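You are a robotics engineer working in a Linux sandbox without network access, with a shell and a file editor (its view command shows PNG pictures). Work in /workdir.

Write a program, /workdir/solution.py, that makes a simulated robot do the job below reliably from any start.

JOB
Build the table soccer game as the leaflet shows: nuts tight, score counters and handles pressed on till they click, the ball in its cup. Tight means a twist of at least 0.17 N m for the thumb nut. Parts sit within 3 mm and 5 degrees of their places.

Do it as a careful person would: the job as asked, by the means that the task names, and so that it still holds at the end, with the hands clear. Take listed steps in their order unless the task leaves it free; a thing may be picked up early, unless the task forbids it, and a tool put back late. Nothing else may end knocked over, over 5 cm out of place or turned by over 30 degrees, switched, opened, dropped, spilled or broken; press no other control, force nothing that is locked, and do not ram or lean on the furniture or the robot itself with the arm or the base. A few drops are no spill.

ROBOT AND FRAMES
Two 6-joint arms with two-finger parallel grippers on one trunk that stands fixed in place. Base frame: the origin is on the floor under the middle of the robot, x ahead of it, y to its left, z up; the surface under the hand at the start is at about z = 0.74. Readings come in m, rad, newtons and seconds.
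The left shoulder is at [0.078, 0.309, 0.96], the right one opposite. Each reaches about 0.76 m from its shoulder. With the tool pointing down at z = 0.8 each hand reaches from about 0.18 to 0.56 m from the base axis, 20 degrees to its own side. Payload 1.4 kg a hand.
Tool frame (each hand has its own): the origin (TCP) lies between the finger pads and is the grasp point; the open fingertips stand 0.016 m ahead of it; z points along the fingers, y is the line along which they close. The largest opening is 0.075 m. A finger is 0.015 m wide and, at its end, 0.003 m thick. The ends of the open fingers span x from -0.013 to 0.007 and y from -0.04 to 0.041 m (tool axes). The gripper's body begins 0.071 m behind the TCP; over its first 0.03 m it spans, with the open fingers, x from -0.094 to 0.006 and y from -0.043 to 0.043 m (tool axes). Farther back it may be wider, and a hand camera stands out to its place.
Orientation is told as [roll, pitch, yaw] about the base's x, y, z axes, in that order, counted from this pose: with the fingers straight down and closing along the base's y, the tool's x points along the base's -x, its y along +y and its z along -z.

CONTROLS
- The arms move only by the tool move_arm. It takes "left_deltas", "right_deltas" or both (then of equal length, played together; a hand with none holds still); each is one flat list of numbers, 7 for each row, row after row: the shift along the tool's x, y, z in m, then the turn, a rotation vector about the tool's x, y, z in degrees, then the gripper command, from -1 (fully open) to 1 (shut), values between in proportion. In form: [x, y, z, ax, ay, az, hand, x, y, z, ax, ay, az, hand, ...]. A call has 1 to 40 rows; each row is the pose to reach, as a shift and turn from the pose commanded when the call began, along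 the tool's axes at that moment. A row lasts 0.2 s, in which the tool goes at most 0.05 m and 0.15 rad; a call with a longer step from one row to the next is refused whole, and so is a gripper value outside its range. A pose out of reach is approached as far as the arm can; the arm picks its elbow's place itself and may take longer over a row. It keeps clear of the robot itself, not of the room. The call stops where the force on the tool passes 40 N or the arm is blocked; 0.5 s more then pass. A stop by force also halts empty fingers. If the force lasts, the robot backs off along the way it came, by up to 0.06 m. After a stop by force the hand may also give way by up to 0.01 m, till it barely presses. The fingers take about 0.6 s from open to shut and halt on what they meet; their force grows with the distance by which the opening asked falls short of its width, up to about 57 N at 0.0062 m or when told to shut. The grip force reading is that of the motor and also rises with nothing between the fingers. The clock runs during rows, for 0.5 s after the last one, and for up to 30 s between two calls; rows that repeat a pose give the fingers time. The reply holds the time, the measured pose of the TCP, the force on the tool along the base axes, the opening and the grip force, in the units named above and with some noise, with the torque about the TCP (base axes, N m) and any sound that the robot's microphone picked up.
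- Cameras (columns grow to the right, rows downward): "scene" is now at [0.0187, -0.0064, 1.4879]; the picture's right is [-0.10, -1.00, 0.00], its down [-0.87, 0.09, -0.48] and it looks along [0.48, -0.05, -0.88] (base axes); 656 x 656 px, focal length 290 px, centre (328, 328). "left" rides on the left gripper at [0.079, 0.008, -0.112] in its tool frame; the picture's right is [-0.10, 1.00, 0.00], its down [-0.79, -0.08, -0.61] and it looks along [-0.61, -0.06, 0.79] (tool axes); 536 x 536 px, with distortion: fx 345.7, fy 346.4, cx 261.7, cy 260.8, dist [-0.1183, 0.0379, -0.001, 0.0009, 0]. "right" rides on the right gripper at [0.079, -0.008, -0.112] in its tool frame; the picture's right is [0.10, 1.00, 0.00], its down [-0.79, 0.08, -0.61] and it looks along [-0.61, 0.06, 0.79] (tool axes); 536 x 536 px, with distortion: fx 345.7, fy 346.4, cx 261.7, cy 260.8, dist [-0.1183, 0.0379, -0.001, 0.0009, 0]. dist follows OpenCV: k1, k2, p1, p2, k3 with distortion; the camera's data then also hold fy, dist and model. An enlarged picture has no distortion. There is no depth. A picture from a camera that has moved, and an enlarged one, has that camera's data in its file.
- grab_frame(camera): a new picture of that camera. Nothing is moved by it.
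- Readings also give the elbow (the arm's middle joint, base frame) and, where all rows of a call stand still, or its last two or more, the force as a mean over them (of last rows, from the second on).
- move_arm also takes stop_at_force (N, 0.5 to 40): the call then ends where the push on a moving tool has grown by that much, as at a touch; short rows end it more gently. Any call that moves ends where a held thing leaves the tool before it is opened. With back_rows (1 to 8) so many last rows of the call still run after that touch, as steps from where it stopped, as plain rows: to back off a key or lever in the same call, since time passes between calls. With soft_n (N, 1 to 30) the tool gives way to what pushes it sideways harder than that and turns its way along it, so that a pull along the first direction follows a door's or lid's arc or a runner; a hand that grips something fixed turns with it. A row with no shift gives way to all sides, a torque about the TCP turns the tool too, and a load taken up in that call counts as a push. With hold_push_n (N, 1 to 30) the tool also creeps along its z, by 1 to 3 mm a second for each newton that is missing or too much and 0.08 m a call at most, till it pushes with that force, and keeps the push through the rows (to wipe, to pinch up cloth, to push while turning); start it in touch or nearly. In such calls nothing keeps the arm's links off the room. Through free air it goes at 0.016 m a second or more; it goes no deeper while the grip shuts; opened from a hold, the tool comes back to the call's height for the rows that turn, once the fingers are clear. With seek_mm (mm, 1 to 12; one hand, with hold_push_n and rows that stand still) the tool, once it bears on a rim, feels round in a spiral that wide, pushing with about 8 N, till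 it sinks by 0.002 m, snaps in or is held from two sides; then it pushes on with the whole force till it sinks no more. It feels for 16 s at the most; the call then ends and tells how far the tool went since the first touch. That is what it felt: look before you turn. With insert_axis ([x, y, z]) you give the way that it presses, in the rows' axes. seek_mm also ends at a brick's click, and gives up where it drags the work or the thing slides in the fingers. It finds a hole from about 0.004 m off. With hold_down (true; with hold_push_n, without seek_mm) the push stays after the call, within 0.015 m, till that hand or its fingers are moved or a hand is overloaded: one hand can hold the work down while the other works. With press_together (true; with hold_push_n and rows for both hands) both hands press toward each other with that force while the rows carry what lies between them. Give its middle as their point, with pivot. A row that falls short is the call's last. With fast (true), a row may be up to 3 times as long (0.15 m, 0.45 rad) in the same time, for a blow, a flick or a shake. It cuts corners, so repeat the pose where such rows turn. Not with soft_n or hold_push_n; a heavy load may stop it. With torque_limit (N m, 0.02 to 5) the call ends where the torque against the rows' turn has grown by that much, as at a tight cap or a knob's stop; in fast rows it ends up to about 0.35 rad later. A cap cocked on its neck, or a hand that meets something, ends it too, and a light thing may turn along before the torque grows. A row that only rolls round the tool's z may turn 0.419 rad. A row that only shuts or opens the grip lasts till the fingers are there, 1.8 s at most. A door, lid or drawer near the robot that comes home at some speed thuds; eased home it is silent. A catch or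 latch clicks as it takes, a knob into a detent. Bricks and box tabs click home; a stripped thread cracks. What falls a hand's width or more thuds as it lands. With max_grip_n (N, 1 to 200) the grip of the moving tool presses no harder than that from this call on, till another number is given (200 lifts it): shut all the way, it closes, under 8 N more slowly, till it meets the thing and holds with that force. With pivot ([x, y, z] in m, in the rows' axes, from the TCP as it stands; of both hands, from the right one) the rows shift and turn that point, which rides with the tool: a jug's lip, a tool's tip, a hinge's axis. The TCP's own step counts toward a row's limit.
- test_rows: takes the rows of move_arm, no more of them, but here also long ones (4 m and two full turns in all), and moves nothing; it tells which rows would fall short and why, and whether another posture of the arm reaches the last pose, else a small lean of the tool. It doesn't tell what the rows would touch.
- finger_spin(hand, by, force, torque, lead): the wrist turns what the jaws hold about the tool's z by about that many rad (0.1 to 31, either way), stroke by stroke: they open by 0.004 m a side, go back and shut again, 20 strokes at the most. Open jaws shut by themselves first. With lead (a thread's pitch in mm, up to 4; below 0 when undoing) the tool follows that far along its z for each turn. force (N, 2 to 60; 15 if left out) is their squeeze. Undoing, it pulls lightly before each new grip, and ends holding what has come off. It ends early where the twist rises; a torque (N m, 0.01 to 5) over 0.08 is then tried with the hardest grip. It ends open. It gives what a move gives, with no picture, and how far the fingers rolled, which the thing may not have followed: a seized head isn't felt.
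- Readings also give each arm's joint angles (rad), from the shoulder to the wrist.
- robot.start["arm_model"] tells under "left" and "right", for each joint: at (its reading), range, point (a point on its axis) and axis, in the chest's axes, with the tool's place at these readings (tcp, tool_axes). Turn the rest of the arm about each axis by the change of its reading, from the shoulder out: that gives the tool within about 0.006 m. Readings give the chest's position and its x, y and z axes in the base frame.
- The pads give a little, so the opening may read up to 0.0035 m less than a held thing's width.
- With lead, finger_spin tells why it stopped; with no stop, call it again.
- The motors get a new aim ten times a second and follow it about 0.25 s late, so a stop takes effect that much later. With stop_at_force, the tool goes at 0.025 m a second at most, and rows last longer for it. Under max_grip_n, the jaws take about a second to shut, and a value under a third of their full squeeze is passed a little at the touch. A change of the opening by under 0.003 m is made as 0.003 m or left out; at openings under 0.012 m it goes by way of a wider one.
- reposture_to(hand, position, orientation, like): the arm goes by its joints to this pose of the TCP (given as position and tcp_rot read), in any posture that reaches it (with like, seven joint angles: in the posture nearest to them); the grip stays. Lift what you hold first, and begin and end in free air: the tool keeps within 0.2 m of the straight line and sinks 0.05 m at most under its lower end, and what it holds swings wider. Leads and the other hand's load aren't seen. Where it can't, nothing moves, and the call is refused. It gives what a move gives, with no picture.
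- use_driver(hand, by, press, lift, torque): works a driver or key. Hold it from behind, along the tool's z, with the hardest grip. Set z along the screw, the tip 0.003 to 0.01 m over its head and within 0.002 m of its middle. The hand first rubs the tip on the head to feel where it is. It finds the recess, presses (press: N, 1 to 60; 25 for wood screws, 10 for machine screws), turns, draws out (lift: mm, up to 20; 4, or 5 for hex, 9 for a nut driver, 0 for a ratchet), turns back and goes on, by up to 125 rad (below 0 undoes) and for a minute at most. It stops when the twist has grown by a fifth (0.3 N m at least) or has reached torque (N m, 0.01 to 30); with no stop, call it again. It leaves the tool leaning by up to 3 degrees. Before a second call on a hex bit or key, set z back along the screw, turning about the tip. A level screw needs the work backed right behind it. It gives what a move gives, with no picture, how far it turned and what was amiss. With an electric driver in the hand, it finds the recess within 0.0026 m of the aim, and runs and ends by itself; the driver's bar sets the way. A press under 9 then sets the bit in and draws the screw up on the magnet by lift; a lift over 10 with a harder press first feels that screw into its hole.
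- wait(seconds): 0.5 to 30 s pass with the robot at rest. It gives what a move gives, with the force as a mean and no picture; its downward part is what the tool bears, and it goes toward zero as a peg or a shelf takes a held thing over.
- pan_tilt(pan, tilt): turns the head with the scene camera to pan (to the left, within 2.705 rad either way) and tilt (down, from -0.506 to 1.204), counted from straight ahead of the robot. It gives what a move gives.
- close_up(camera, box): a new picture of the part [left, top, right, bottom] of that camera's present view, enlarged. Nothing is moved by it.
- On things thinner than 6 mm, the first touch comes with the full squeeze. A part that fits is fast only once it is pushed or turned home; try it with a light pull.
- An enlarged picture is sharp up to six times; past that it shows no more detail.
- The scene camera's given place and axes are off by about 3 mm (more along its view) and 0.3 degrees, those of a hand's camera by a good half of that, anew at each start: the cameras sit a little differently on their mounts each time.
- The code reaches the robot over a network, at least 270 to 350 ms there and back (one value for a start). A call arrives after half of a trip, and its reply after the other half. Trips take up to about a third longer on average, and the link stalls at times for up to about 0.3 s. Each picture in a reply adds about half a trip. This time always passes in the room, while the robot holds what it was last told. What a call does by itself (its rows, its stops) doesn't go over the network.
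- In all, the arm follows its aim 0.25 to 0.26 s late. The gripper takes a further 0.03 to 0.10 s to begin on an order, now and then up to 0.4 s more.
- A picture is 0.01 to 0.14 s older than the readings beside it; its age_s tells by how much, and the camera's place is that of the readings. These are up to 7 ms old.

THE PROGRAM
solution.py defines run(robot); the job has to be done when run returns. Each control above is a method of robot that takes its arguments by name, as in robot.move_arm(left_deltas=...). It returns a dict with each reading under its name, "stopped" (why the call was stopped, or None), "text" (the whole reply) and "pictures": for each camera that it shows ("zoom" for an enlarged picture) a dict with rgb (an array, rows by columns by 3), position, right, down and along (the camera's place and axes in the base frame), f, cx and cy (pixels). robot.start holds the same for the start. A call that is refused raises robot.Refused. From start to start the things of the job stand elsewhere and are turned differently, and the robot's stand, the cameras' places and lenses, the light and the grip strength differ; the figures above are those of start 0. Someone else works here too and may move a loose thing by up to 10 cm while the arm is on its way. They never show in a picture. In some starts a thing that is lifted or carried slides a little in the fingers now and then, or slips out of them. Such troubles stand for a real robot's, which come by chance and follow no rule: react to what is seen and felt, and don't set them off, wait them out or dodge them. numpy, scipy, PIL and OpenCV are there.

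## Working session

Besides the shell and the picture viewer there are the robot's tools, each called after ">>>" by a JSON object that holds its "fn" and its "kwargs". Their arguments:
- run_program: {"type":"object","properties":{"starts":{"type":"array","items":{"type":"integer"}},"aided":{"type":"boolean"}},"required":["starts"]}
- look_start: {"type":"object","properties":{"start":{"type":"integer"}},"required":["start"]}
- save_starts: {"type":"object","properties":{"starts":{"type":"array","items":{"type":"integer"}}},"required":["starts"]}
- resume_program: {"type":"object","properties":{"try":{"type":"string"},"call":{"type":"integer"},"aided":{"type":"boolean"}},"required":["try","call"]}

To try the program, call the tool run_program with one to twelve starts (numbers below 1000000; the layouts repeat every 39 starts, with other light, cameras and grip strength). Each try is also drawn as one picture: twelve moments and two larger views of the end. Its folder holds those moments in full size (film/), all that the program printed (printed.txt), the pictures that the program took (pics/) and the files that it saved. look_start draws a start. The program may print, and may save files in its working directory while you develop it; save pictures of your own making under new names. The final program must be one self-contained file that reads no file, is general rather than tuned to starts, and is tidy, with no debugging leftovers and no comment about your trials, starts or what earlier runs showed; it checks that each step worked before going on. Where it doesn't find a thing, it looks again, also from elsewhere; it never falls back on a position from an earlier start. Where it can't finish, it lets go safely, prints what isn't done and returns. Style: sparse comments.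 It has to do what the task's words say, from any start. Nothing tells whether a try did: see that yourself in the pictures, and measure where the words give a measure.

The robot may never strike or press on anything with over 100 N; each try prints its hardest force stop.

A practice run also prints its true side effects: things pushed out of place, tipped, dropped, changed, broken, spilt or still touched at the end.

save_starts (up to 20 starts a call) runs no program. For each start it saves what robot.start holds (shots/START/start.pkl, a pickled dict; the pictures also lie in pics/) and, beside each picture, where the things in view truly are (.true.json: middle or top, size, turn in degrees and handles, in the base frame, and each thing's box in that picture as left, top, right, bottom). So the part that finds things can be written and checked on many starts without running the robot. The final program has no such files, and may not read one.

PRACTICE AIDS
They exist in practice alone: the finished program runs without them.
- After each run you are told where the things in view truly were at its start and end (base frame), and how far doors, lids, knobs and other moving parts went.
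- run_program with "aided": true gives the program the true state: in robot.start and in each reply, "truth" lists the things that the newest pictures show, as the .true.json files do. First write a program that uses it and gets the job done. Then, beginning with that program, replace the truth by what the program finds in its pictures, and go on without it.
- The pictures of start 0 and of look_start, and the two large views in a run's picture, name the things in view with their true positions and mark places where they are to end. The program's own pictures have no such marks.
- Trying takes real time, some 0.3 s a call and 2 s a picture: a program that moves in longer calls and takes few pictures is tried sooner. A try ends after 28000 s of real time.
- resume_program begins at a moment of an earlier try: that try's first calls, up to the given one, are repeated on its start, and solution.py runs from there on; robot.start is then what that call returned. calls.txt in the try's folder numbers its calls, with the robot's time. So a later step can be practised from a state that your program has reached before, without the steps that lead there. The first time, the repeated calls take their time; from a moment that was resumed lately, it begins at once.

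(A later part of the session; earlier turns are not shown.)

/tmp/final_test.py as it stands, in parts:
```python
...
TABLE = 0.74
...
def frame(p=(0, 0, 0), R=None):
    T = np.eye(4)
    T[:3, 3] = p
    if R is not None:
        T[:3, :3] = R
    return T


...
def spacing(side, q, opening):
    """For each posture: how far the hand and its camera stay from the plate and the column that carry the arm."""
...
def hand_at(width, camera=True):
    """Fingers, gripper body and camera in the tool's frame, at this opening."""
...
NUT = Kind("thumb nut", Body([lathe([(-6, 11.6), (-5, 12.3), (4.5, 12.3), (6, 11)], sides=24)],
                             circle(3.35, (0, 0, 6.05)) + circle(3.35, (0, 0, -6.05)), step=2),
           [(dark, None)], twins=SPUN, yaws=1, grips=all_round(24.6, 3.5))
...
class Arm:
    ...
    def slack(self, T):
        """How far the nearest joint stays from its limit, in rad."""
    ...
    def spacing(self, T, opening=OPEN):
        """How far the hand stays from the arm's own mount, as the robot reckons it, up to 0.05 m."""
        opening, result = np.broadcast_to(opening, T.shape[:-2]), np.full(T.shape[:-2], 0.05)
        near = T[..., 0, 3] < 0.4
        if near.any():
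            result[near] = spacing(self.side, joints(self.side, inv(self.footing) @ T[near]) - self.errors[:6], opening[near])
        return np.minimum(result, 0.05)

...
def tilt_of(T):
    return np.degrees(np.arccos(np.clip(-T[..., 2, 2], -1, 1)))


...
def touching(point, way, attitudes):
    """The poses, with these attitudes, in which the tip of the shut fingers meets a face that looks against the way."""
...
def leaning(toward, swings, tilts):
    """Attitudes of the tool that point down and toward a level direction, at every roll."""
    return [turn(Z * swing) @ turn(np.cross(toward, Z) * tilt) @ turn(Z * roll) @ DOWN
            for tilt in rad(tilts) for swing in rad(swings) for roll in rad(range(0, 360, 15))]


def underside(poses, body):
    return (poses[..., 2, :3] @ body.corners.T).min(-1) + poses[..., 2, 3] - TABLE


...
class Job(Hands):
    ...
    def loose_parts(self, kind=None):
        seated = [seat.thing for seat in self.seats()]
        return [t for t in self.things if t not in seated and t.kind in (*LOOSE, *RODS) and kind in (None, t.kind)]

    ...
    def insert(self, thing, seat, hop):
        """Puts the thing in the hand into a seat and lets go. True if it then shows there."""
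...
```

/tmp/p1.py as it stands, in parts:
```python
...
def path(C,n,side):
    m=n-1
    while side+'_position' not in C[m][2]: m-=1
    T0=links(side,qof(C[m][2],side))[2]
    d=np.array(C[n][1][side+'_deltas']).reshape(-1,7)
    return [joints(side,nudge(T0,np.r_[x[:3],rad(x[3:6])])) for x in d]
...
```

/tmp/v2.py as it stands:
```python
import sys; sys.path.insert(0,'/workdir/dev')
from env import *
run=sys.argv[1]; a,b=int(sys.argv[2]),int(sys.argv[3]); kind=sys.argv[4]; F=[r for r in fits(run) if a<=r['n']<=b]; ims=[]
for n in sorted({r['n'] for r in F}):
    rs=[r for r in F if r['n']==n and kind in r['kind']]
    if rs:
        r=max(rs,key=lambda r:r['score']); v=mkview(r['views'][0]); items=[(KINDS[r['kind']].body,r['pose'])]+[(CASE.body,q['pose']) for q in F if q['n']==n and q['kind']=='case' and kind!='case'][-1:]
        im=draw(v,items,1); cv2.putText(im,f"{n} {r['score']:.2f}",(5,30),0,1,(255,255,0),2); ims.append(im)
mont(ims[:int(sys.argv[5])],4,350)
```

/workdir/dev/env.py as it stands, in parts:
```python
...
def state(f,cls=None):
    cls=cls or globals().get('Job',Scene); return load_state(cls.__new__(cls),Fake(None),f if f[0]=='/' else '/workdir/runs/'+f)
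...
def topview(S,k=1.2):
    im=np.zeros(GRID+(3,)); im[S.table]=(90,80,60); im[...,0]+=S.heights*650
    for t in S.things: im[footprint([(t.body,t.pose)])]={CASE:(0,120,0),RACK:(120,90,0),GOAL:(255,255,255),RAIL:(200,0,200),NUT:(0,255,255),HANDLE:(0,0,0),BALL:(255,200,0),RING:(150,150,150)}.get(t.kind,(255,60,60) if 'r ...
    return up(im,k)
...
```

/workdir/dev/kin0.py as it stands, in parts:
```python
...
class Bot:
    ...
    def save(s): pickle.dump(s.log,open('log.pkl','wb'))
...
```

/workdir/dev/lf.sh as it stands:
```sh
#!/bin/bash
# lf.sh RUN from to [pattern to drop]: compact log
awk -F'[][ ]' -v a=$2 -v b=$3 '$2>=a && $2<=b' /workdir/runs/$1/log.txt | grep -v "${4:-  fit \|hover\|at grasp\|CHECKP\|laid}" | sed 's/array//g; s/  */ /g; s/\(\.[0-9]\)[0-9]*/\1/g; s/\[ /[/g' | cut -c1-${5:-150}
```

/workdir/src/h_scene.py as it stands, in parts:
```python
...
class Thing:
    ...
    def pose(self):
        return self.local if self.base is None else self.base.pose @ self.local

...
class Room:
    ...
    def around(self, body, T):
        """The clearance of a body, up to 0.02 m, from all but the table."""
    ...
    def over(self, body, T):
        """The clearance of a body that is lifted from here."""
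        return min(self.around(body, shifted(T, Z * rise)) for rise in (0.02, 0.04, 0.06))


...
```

```bash
cd /workdir; dev/lf.sh 048_start61 66 330 "fit \|hover\|at grasp\|peck\|slide\|CHECK" | head -40; echo ...; dev/lf.sh 048_start61 976 1145 "fit case\|hover\|at grasp\|peck\|slide\|CHECK" | head -50; OMP_NUM_THREADS=1 python3 /tmp/v2.py 048_start61 976 1210 nut 8
```

```text
[66 153s] found thumb nut [372.3 -9.6] 0 0.6
[66 153s] found ball [185.9 -319.3] 0 0.5
[66 153s] found red score counter [555.8 -50.6] -81 0.5
[66 153s] found blue score counter [541.7 24.6] -73 0.4
[66 153s] found handle [298.0 51.0] -2 0.4
[66 153s] found goal [250.6 -368.3] 93 0.4
[66 153s] found handle [225.5 9.2] 156 0.4
[66 153s] found ring [400.8 -365.9] 0 0.4
[66 153s] found side rail [342.9 214.2] 169 0.4
[66 153s] found handle [435.3 62.3] 165 0.4
[66 153s] found handle [314.1 -45.8] 12 0.4
[66 153s] found goal [502.9 -359.8] 70 0.3
[66 153s] found thumb nut [564.8 165.2] 0 0.3
[66 153s] found side rail [337.2 -441.3] 6 0.3
[66 153s] found thumb nut [186.9 -94.7] 0 0.2
[66 153s] found thumb nut [167.8 8.1] 0 0.2
[66 153s] route goal 1 hops 2.8 right 4 checks [555.6 -196.8] tilts 7.0 7.0
[66 153s] route goal 1 hops 2.9 right 4 checks [555.6 -196.8] tilts 0.0 0.0
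[69 173s] face goal 1.0 False
[69 173s] route goal 1 hops 2.8 right 4 checks [555.6 -196.8] tilts 7.0 7.0
[69 173s] route goal 1 hops 2.9 right 4 checks [555.6 -196.8] tilts 0.0 0.0
[78 195s] width 29.4 30.0 [0.4 0.6 0.2 -0.1 0.4 -0.3]
[96 229s] seated goal [-0.4 1.2 0.4 1.1 0.7 1.3] 0.9
[96 229s] DONE goal
[96 229s] route goal 1 hops 2.1 right 4 checks [247.6 -195.6] tilts 0.0 0.0
[98 235s] face goal 1.0 True
[98 235s] route goal 1 hops 2.6 right 4 checks [247.6 -195.6] tilts 0.0 0.0
[108 262s] width 29.4 30.0 [0.7 -0.0 1.9 0.2 -0.1 -0.1]
[123 289s] seated goal [-0.2 -0.9 -0.2 -0.5 0.0 -0.1] 0.9
[123 289s] DONE goal
[123 289s] stand red attack rod 8.0 [385. -180.] 33 [1.8 0.1]
[123 289s] route ball 1 hops 13.0 right 94 checks [250. -510.] tilts 37.0 37.0
[135 322s] width 21.0 22.0 [-2.5 0.4 0.8 0.1 -0.1 -0.3]
[139 335s] laid [-0.5 -1.5 0.3 0.0 0.0 0.1]
[142 339s] route side rail 1 hops 5.1 left 8 checks [385. 180.] tilts 7.0 7.0
[152 364s] width 17.0 18.0 [0.9 0.2 0.0 0.1 0.3 -0.0]
[155 371s] laid [0.0 -0.5 -1.8 0.0 -0.0 0.0]
[158 376s] route side rail 1 hops 4.3 right 8 checks [385. -450.] tilts 7.0 7.0
[168 402s] width 17.0 18.0 [-0.3 -0.0 0.3 0.0 0.2 -0.1 ]
[171 408s] laid [-1.1 0.0 -1.0 -0.1 -0.2 -0.1 ]
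...
[976 2181s] fit thumb nut [0.0 -0.0 -0.0 -1.2 0.4 -0. ] 0.7 = 0.5 1 37
[976 2181s] stroke 10 miss [-0.0 -0.0 1.2 ] twist 0.3 slipped 0 height 0.7 score 0.7
[976 2181s] DONE thumb nut
[976 2181s] stand thumb nut 5.7 [420. -150.] -27 [180.6 0. ]
[980 2199s] fit thumb nut [0.4 -0.3 -0.0 -0.0 0.0 0. ] 0.8 = 0.7 1 36
[980 2199s] route case 1 hops 2.4 right 28 checks [420. -150.] tilts 15.0 15.0
[990 2229s] width 15.1 15.0 [1.6 -0.5 0.9 0.5 0.1 0.0]
[1020 2275s] case off [-1.5 -0.1 0. 0. 0. -0.2]
[1024 2291s] fit thumb nut [1.1 0.8 0.0 -0.1 0.0 -0. ] 0.8 = 0.7 1 34
[1024 2291s] TROUBLE it cannot be brought to its place
[1029 2300s] stand thumb nut 5.6 [430. -50.] 0 [3.9 0. ]
[1029 2300s] route handle 1 hops 3.2 right 6 checks [250. -315.] tilts 0.0 0.0
[1031 2307s] fit handle [-3.1 -1.5 -0.5 0.2 0.0 -0.1] 0.9 = 0.8 1 78
[1035 2314s] fit handle [0.4 0.1 -0.5 0.3 -0.0 0.1 ] 0.8 = 0.7 1 80
[1038 2323s] width 19.0 20.0 [-0.1 -0.0 0.8 -0.0 0.1 0.1]
[1041 2335s] fit handle [-0.2 -0.1 -0.5 0.1 -0.2 -0.2] 0.7 = 0.6 1 40
[1042 2338s] laid [3.2 -1.1 0.4 -0.1 -0.6 -0.2]
[1045 2343s] route handle 1 hops 3.8 right 8 checks [250. -420.] tilts 15.0 15.0
[1047 2352s] fit handle [3.2 2.7 -1.0 -0.2 0.0 -0.0] 1.0 = 0.9 1 85
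[1051 2359s] fit handle [0.1 -0.0 -0.7 0.0 -0.1 0.0] 0.9 = 0.9 1 87
[1055 2370s] width 19.0 20.0 [1.5 0.1 2.2 -0.1 0.1 0.0]
[1058 2381s] fit handle [0.2 0.1 -0.3 0.0 -0.0 -0.1] 0.8 = 0.7 1 36
[1059 2384s] laid [-2.5 2.4 0.2 0.3 0.3 -0.2]
[1062 2388s] tow blue score counter left [542.5 7.5 770.8] 15.0 [-40.4 29.3 0. ]
[1065 2401s] fit blue score counter [-0.1 -2.1 0.7 -0.0 0.1 -0.9] 0.8 = 0.7 1 165
[1069 2414s] towed [0.9 2.5 4.0 -0.4 0.1 0.1]
[1080 2432s] offer blue score counter [503.1 47.0 746.9 ] -81 0.3 0.3 False
[1080 2432s] found blue score counter [503.1 47.0 746.9 ] -81 0.3
[1080 2432s] route blue score counter 1 hops 4.6 right 6 checks [340. -375.] tilts 25.0 25.0
[1083 2443s] fit blue score counter [-0.1 -2.7 -0.2 -0.1 -0.6 -0.8] 0.9 = 0.8 1 183
[1087 2450s] fit blue score counter [0.9 -0.9 -0.3 -0.1 -0.3 0.2] 0.8 = 0.8 0.9 173
[1091 2461s] width 22.5 23.7 [-0.8 0.2 0.3 -0.1 -0.1 0.0]
[1093 2468s] fit blue score counter [0.4 0.9 0.2 0.3 1.4 0.3] 0.8 = 0.7 1 136
[1094 2470s] laid [-1.0 -2.0 0.9 -0.1 0.2 -0.1]
[1101 2490s] fit thumb nut [0.2 0.1 0.0 -0.1 0.0 -0. ] 0.8 = 0.7 1 34
[1101 2490s] route case 1 hops 2.4 right 16 checks [430. -50.] tilts 15.0 15.0
[1111 2522s] width 15.2 15.0 [1.2 -0.1 0.3 0.3 0.2 -0.1]
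[1135 2559s] case off [4.5 -4.1 0. 0. 0. -1.2]
[1139 2574s] fit thumb nut [-0.9 -0.5 0.0 -0.1 0.0 -0. ] 0.8 = 0.7 1 36
[1139 2574s] TROUBLE it cannot be brought to its place
[1144 2582s] stand thumb nut 3.6 [440. -20.] 0 [3.9 0.2 ]
```

```bash
cd /workdir; cat dev/mont.py; cat src/a_kin.py
```

```text
import sys
from PIL import Image, ImageDraw
def mont(files,cols=3,size=None,out='/tmp/m.png'):
    ims=[Image.open(f).convert('RGB') if isinstance(f,str) else Image.fromarray(f) for f in files]
    if size: ims=[im.resize((size,int(size*im.height/im.width)),Image.LANCZOS) for im in ims]
    w=max(i.width for i in ims);h=max(i.height for i in ims)
    W=Image.new('RGB',(w*min(cols,len(ims)),h*((len(ims)+cols-1)//cols)))
    for i,im in enumerate(ims):
        if isinstance(files[i],str): ImageDraw.Draw(im).text((3,3),files[i].split('/')[-1],fill=(255,255,0))
        W.paste(im,((i%cols)*w,(i//cols)*h))
    W.save(out)
if __name__=='__main__':
    mont(sys.argv[3:],int(sys.argv[1]),int(sys.argv[2]) or None)


# ---------------------------------------------------------------- arm geometry

BASE = {"left": np.array([0.06, 0.3, 0.96]), "right": np.array([0.06, -0.3, 0.96])}
SHOULDER, UPPER, FORE, BEND, WRIST = 0.02, 0.264, 0.2522, 0.24, 0.0738
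HAND = np.array([0.0443, 0.0, 0.1664])
LOW = np.array([-2.5, -1.53, BEND, -1.535, -1.535, -2.059])
HIGH = np.array([2.5, 2.05, 3.05, 1.535, 1.535, 2.059])
# Spheres round one half of the hand: centre and radius in mm, and whether they ride on the finger.
HULL = np.array([(6, 3, 14, 33, 1), (10, 29, -31, 20, 1), (-34, 5, -24, 41, 1), (18, 61, -52, 0, 1), (-89, 23, -60, 36, 1),
                 (-80, 24, -82, 51, 0), (-18, 14, -73, 54, 0), (144, 34, -114, 2, 0), (99, 32, -47, 0, 0), (-22, 0, -183, 74, 0)])


def joints(side, T):
    """Joint angles for tool poses; the elbow's falls below its limit where they are out of reach."""
    R = T[..., :3, :3]
    d = T[..., :3, 3] - R @ HAND - BASE[side]
    a = np.arctan2(d[..., 1], d[..., 0])
    ca, sa = np.cos(a)[..., None], np.sin(a)[..., None]
    R = R @ DOWN
    m0, m1, m2 = ca * R[..., 0, :] + sa * R[..., 1, :], ca * R[..., 1, :] - sa * R[..., 0, :], R[..., 2, :]
    pitch = np.arctan2(m0[..., 2], m2[..., 2])
    r = np.hypot(d[..., 0], d[..., 1]) - SHOULDER + WRIST * np.sin(pitch)
    z = d[..., 2] + WRIST * np.cos(pitch)
    k = (r * r + z * z - UPPER ** 2 - FORE ** 2) / (2 * UPPER * FORE)
    e = np.arccos(np.clip(k, -1, 1))
    lift = np.arctan2(r, z) - np.arctan2(FORE * np.sin(e), UPPER + FORE * np.cos(e))
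    return np.stack([a, lift, e + BEND - np.maximum(k - 1, 0), np.pi + pitch - lift - e - BEND,
                     -np.arcsin(np.clip(m1[..., 2], -1, 1)), np.arctan2(m1[..., 0], m1[..., 1])], -1)


def links(side, q):
    """The joints' axes and places, and the tool's pose."""
    A = turn(Z * q[0])
    out, across = A[:, 0], A[:, 1]
    shoulder = BASE[side] + SHOULDER * out
    elbow = shoulder + UPPER * (np.sin(q[1]) * out + np.cos(q[1]) * Z)
    fore = q[1] + q[2] - BEND
    wrist = elbow + FORE * (np.sin(fore) * out + np.cos(fore) * Z)
    P = A @ turn(Y * (q[1] + q[2] + q[3] - np.pi))
    centre = wrist - WRIST * P[:, 2]
    R = P @ turn(X * q[4]) @ turn(Z * q[5]) @ DOWN
    axes = np.array([Z, across, across, across, P[:, 0], -R[:, 2]])
    return axes, np.array([BASE[side], shoulder, elbow, wrist, centre, centre]), frame(centre + R @ HAND, R)


def weight_torques(axes, at, T):
    masses = [(1, 1.2, (at[1] + at[2]) / 2), (2, 1.0, (at[2] + at[3]) / 2), (3, 0.8, (at[3] + at[4]) / 2),
              (5, 0.8, put(T, (-0.04, 0, -0.11)))]
    return sum(np.sum(np.cross(p - at, -9.8 * m * Z) * axes, 1) * (np.arange(6) <= i) for i, m, p in masses)


def spacing(side, q, opening):
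    """For each posture: how far the hand and its camera stay from the plate and the column that carry the arm."""
    swing, lift, elbow, wrist = q.T[:4, :, None]
    fore, pitch = lift + elbow - BEND, lift + elbow + wrist - np.pi
    R = Rotation.from_euler("YXZ", np.c_[pitch, q[:, 4:]]).as_matrix() @ DOWN
    centres, aside = R @ (HAND + HULL[:, :3] * MM * [1, 0, 1]).T, HULL[:, 1] * MM + np.outer(opening, HULL[:, 4]) / 2
    out, across, up = np.concatenate([centres + s * R[..., 1:2] * aside[:, None] for s in (1, -1)], 2).swapaxes(0, 1)
    out = out + SHOULDER + UPPER * np.sin(lift) + FORE * np.sin(fore) - WRIST * np.sin(pitch)
    z = up + BASE[side][2] + UPPER * np.cos(lift) + FORE * np.cos(fore) - WRIST * np.cos(pitch)
    x = BASE[side][0] + out * np.cos(swing) - across * np.sin(swing)
    plate = norm(np.maximum([x - 0.13, np.abs(z - 0.824) - 0.031], 0), axis=0)
    column = norm(np.maximum([np.hypot(out, across) - 0.032, z - 1.055], 0), axis=0)
    return (np.minimum(plate, column) - np.tile(HULL[:, 3], 2) * MM).min(1)
```

```bash
cd /workdir; cat > /tmp/t1.py <<'E'
import sys; sys.path.insert(0,'/workdir/dev')
from env import *
S=state('048_start61/state0976.pkl'); nut=S.loose_parts(NUT)[0]; print(nut.pose[:3,3],nut.doubts)
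Image.fromarray(topview(S,2)).save('/tmp/m.png')
room=S.room(nut); hand=hand_at(0); point=nut.pose[:3,3]+Z*.006
for arm in S.arms:
    print(arm.side,np.degrees(arm.errors[:6]).round(1))
    poses=touching(point-.002*X,-Z,leaning(-X,range(-60,61,15),range(15,68,6)))
    sl=arm.slack(poses); sp=arm.spacing(poses,0); sp2=arm.spacing(frame(Z*.03)@poses,0); un=underside(poses,hand)>point[2]-TABLE-.003
    ok=(sl>.03)&un; print(ok.sum(),np.sort(np.minimum(sp,sp2)[ok])[::-1][:10].round(3))
    for i in np.argsort(-np.minimum(sp,sp2)*ok)[:6]: print('  ',tilt_of(poses[i]).round(),poses[i][:3,2].round(2),poses[i][:3,0].round(2),sl[i].round(2),sp[i].round(3),sp2[i].round(3),round(room.around(hand,poses[i]),3),round(room.over(hand,poses[i]),3))
    W=nut.pose@NUT.grasps; ok=arm.slack(W)>.035; s=np.minimum(arm.spacing(W,.031),arm.spacing(frame(Z*.03)@W,.031)); print('grips',np.sort(s[ok])[::-1][:5].round(3))
E
OMP_NUM_THREADS=1 python3 /tmp/t1.py
```

```text
[0.16 0.01 0.75] 0
left [-0.2  0.1  0.2  1.6  0.6 -2.7]
831 [0. 0. 0. 0. 0. 0. 0. 0. 0. 0.]
   63.0 [-0.89  0.   -0.45] [-0. -1.  0.] 0.04 0.02 0.003 -0.003 0.01
   51.0 [-0.75 -0.2  -0.63] [ 0.4   0.62 -0.67] 0.45 0.006 0.003 -0.009 0.011
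   51.0 [-0.78  0.   -0.63] [ 0.44  0.71 -0.55] 0.28 0.005 0.003 0.001 0.019
   51.0 [-0.78  0.   -0.63] [ 0.55  0.5  -0.67] 0.22 0.002 0.003 0.0 0.014
   57.0 [-0.84  0.   -0.54] [ 0.27  0.87 -0.42] 0.12 0.013 0.001 -0.001 0.018
   51.0 [-0.75  0.2  -0.63] [ 0.41  0.89 -0.2 ] 0.04 0.005 0.001 -0.002 0.011
grips [-0.01 -0.01 -0.01 -0.01 -0.01]
right [ 0.3  0.5 -0.4  2.1 -0.6  2.2]
815 [ 0.  0.  0.  0.  0.  0. -0. -0. -0. -0.]
   51.0 [-0.78  0.   -0.63] [ 0.55 -0.5  -0.67] 0.23 0.002 0.002 -0.002 -0.003
   63.0 [-0.89  0.   -0.45] [ 0.  1. -0.] 0.03 0.016 0.002 -0.001 0.008
   51.0 [-0.78  0.   -0.63] [ 0.44 -0.71 -0.55] 0.26 0.004 0.002 -0.002 0.004
   51.0 [-0.75  0.2  -0.63] [ 0.4  -0.62 -0.67] 0.43 0.005 0.002 -0.0 -0.001
   57.0 [-0.84  0.   -0.54] [ 0.27 -0.87 -0.42] 0.09 0.013 0.0 0.005 0.012
   51.0 [-0.78  0.   -0.63] [ 0.31 -0.87 -0.39] 0.24 0.008 0.0 0.01 0.015
grips [-0.01 -0.01 -0.01 -0.01 -0.01]
```

View /tmp/m.png

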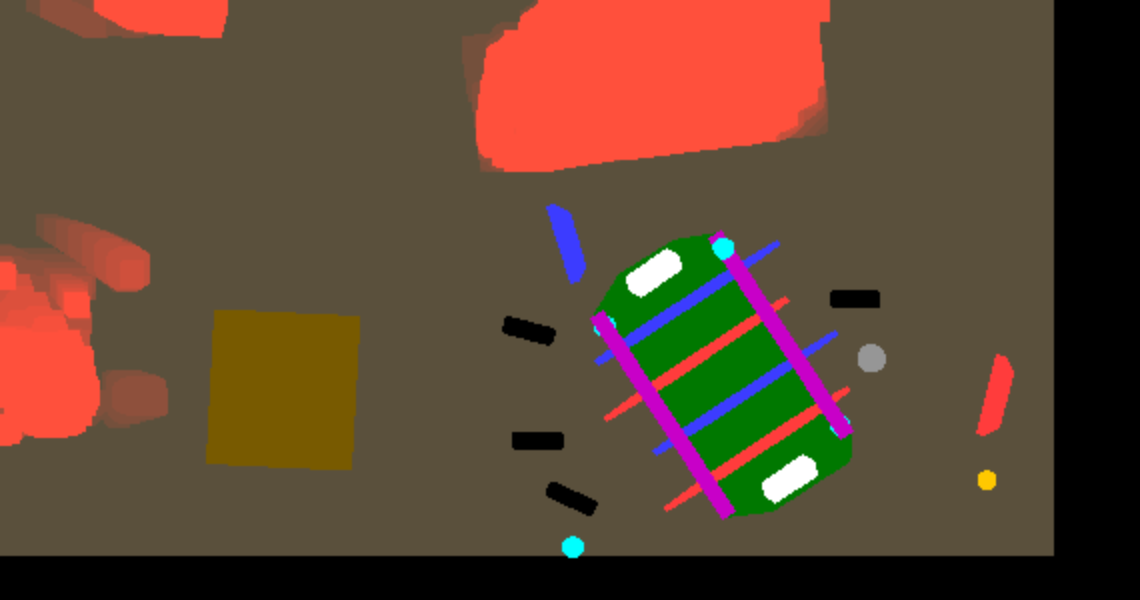

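```bash
cd /workdir; dev/lf.sh 048_start40 955 1260 "fit case\|hover\|at grasp\|CHECK\|run lag" 160 | awk 'NR<14 || NR>44' | head -90
```

```text
[955 2062s] fit thumb nut [-0.1 0. -0.1 -0.2 -0.9 0. ] 0.7 = 0.6 1 61
[955 2062s] stroke 10 miss [0.2 -0.0 0.0] twist 0.4 slipped 0 height 0.9 score 0.7
[955 2062s] DONE thumb nut
[955 2062s] stand thumb nut 5.9 [415. -140.] -12 [19355.4 0.0]
[955 2062s] route case 1 hops 2.4 right 24 checks [415. -140.] tilts 15.0 15.0
[966 2095s] width 15.2 15.0 [0.1 -0.4 1.0 0.2 -0.0 -0.0]
[996 2141s] case off [-6.8 1.3 0. 0. 0. 0.8]
[996 2141s] route thumb nut 2 hops 6.7 left 54 checks [445. 60.] tilts 35.0 35.0
[999 2150s] fit thumb nut [-0.0 -1.4 -0.0 0.0 0.4 -0. ] 0.8 = 0.7 1 55
[1003 2158s] fit thumb nut [-0.4 3.9 -0.5 0.1 0.0 0. ] 0.8 = 0.6 1 52
[1006 2166s] width 23.2 24.6 [-0.5 0.3 -0.1 -0.0 -0.1 -0.0]
[1008 2171s] fit thumb nut [1.1 -1.5 0.1 -0.3 -1.4 0.0] 0.8 = 0.7 1 41
[1009 2174s] laid [1.7 0.2 -0.5 0.1 -0.6 -0.1]
[1067 2289s] fit thumb nut [0.4 -0.0 -0.3 -0.7 3.1 -0.0] 0.8 = 0.6 1 43
[1067 2289s] peck 7 sunk -5.1 track [-0.2 0.6 4.5] off [1.2 0.2 11.1 0.5 -0.4 0.1]
[1070 2294s] fit thumb nut [0.4 -0.0 -0.2 -0.8 3.1 -0.1] 0.8 = 0.6 1 42
[1070 2294s] peck 7 sunk 1.1 track [1.7 -0.2 0.4] off [-1.5 0.0 4.8 0.4 -0.0 -0.0]
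[1073 2300s] fit thumb nut [0.4 -0.0 -0.3 -0.9 3.2 -0.1] 0.8 = 0.6 1 45
[1073 2300s] peck 7 sunk -4.8 track [0.2 -0.7 4.0] off [0.1 3.4 10.8 0.4 -0.4 -0.0]
[1076 2305s] TROUBLE it did not go in
[1080 2320s] STOPPED move_arm stopped in row 15 (right hand): the held thing left the tool; the commanded pose is now the measured one
[1082 2322s] TROUBLE the thumb nut was dropped
[1090 2333s] offer thumb nut [556.8 -337.2 746. ] 0 0.4 0.4 False
[1090 2333s] found thumb nut [556.8 -337.2 746. ] 0 0.4
[1092 2337s] route thumb nut 1 hops 2.2 right 100 checks [515.3 -253.3] tilts 0.0 0.0
[1094 2342s] fit thumb nut [0.1 1.1 -0.0 -0.5 0.0 0. ] 0.8 = 0.7 1 54
[1098 2350s] fit thumb nut [-0.0 3.3 -0.3 -0.8 0.1 0. ] 0.8 = 0.6 1 55
[1100 2354s] fit thumb nut [0.0 0.0 0.0 -0.4 0.1 0. ] 0.8 = 0.6 1 56
[1104 2364s] width 23.8 24.6 [-0.7 -1.4 2.5 0.2 -0.0 -0.3]
[1107 2368s] fit thumb nut [-0.2 -1.4 0.5 -1.7 0.5 0.3] 0.8 = 0.6 1 48
[1110 2373s] fit thumb nut [-0.1 -1.3 0.6 -1.5 0.4 0.1] 0.8 = 0.6 1 45
[1110 2373s] peck 0 sunk -4.3 track [-0.0 -0.3 1.1 ] off [-0.1 0.1 10.3 0.0 -0.4 -0.1]
[1113 2379s] fit thumb nut [-0.2 -1.3 0.6 -1.3 0.4 0.0] 0.7 = 0.5 1 38
[1113 2379s] peck 7 sunk -0.0 track [-0.6 -0.0 -0.4] off [0.0 1.0 6.0 0.1 -0.1 0.0]
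[1116 2384s] fit thumb nut [-0.1 -1.3 0.6 -1.6 0.4 0.1] 0.7 = 0.6 1 42
[1116 2384s] peck 7 sunk -0.4 track [0.9 -0.5 0.8] off [1.0 -0.5 6.4 0.0 0.1 -0.1]
[1119 2390s] fit thumb nut [-0.2 -1.3 0.6 -1.6 0.4 0.1] 0.7 = 0.5 1 40
[1119 2390s] peck 7 sunk 7.2 track [-0.6 -0.2 -6.4] off [-0.3 0.2 -1.1 0.1 0.0 0.0]
[1119 2390s] slide -1.2 [-0.3 0.2 -1.1 0.1 0.0 0.0]
[1124 2396s] fit thumb nut [-0.1 1.4 -2.7 -2.3 0.1 2.8] 0.8 = 0.7 1 50
[1124 2396s] fit thumb nut [-0.3 0.6 -4.4 -3.1 0.0 2.0] 0.8 = 0.7 1 59
[1124 2396s] seated thumb nut [-0.1 1.4 -2.7 -2.3 0.1 2.8] 0.8
[1124 2396s] stroke right 240 0.0
[1131 2418s] try 2 lag 0.3 twist -0.0 width 23.6 57.1 [0.0, -0.0, 0.0]
[1136 2426s] fit thumb nut [0.1 0.4 -1.4 -0.9 -0.0 -0. ] 0.9 = 0.8 1 55
[1136 2426s] stroke 0 miss [0.2 -0.0 -0.0] twist -0.0 slipped 0 height 1.9 score 0.9
[1141 2439s] try 2 lag 0.3 twist -0.0 width 23.6 56.6 [-0.0, -0.0, 0.0]
[1146 2448s] fit thumb nut [-0.2 0.0 -0.1 -1.2 0.2 0. ] 0.9 = 0.8 1 52
[1146 2448s] stroke 1 miss [-0.2 0.7 -1.2] twist -0.0 slipped 0 height 1.7 score 0.9
[1151 2461s] try 2 lag 0.5 twist 0.0 width 23.9 57.0 [-0.0, 0.0, 0.0]
[1156 2469s] fit thumb nut [0.1 0.0 -0.1 -0.9 -0.1 -0. ] 0.8 = 0.7 1 52
[1156 2469s] stroke 2 miss [0.2 0.9 1.3] twist 0.0 slipped 0 height 1.6 score 0.8
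[1162 2486s] try 2 lag 0.6 twist 0.0 width 23.0 56.9 [0.0, -0.0, 0.0]
[1167 2494s] fit thumb nut [0.0 -0.0 0.0 -1.0 -0.2 0. ] 0.9 = 0.8 1 49
[1167 2494s] stroke 3 miss [1.2 0.1 0.9] twist 0.0 slipped 0 height 1.6 score 0.9
[1173 2511s] try 2 lag 0.4 twist -0.0 width 23.9 57.0 [0.0, 0.0, 0.0]
[1178 2519s] fit thumb nut [-0.2 -0.0 -0. -1.3 0.2 -0. ] 0.9 = 0.8 1 51
[1178 2519s] stroke 4 miss [-0.0 -0.0 -0.6] twist -0.0 slipped 0 height 1.6 score 0.9
[1183 2532s] try 2 lag 0.5 twist 0.0 width 23.2 57.2 [0.0, 0.0, 0.0]
[1188 2540s] fit thumb nut [-0.4 -0.0 -0.0 -1.1 0.2 0. ] 0.9 = 0.8 1 55
[1188 2540s] stroke 5 miss [0.3 -0.5 -0.0] twist 0.0 slipped 0 height 1.6 score 0.9
[1193 2553s] try 2 lag 0.4 twist -0.0 width 23.9 57.2 [-0.0, 0.0, 0.0]
[1198 2561s] fit thumb nut [-0.1 0.0 -0.0 -0.7 0.1 -0. ] 0.9 = 0.8 1 49
[1198 2561s] stroke 6 miss [-0.7 -0.6 0.0] twist -0.0 slipped 0 height 1.5 score 0.9
[1204 2578s] try 2 lag 0.3 twist -0.0 width 23.2 57.0 [0.0, -0.0, 0.0]
[1209 2586s] fit thumb nut [-0.1 -0.0 0.1 -1.0 -0. 0. ] 0.8 = 0.7 1 56
[1209 2586s] stroke 7 miss [-0.8 0.0 -0.5] twist -0.0 slipped 0 height 1.7 score 0.8
[1214 2599s] try 2 lag 0.5 twist 0.0 width 23.8 57.0 [-0.0, 0.0, 0.0]
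[1219 2607s] fit thumb nut [0.4 0.0 -0.2 -0.7 -0.1 -0. ] 0.9 = 0.8 1 53
[1219 2607s] stroke 8 miss [0.4 -0.3 0.6] twist 0.0 slipped 0 height 1.4 score 0.9
[1224 2620s] try 2 lag 0.4 twist -0.0 width 23.8 56.8 [0.0, 0.0, 0.0]
[1229 2628s] fit thumb nut [0.0 -0.1 0.1 -0.2 -0.1 0. ] 0.9 = 0.8 1 47
[1229 2628s] stroke 9 miss [-0.1 0.5 -0.2] twist -0.0 slipped 0 height 1.6 score 0.9
[1234 2642s] try 2 lag 0.4 twist -0.0 width 23.2 56.7 [0.0, -0.0, 0.0]
[1239 2650s] fit thumb nut [0.3 0. -0.1 -0.6 -0.0 0. ] 0.9 = 0.8 1 52
[1239 2650s] stroke 10 miss [0.9 -0.6 1.0] twist -0.0 slipped 0 height 1.4 score 0.9
[1244 2663s] try 2 lag 0.4 twist -0.0 width 23.9 57.0 [0.0, -0.0, 0.0]
[1249 2671s] fit thumb nut [0.4 -0.0 -0.1 -0.3 -0.1 -0. ] 0.8 = 0.7 1 53
[1249 2671s] stroke 11 miss [0.1 0.6 -0.9 ] twist -0.0 slipped 0 height 1.3 score 0.8
[1254 2684s] try 2 lag 0.6 twist 0.0 width 23.2 56.9 [-0.0, -0.0, 0.0]
[1259 2692s] fit thumb nut [-0.5 -0.0 0.1 -0.9 0.3 0. ] 0.8 = 0.7 1 51
[1259 2692s] stroke 12 miss [-0.6 0.5 0.1] twist 0.0 slipped 0 height 1.5 score 0.8
```

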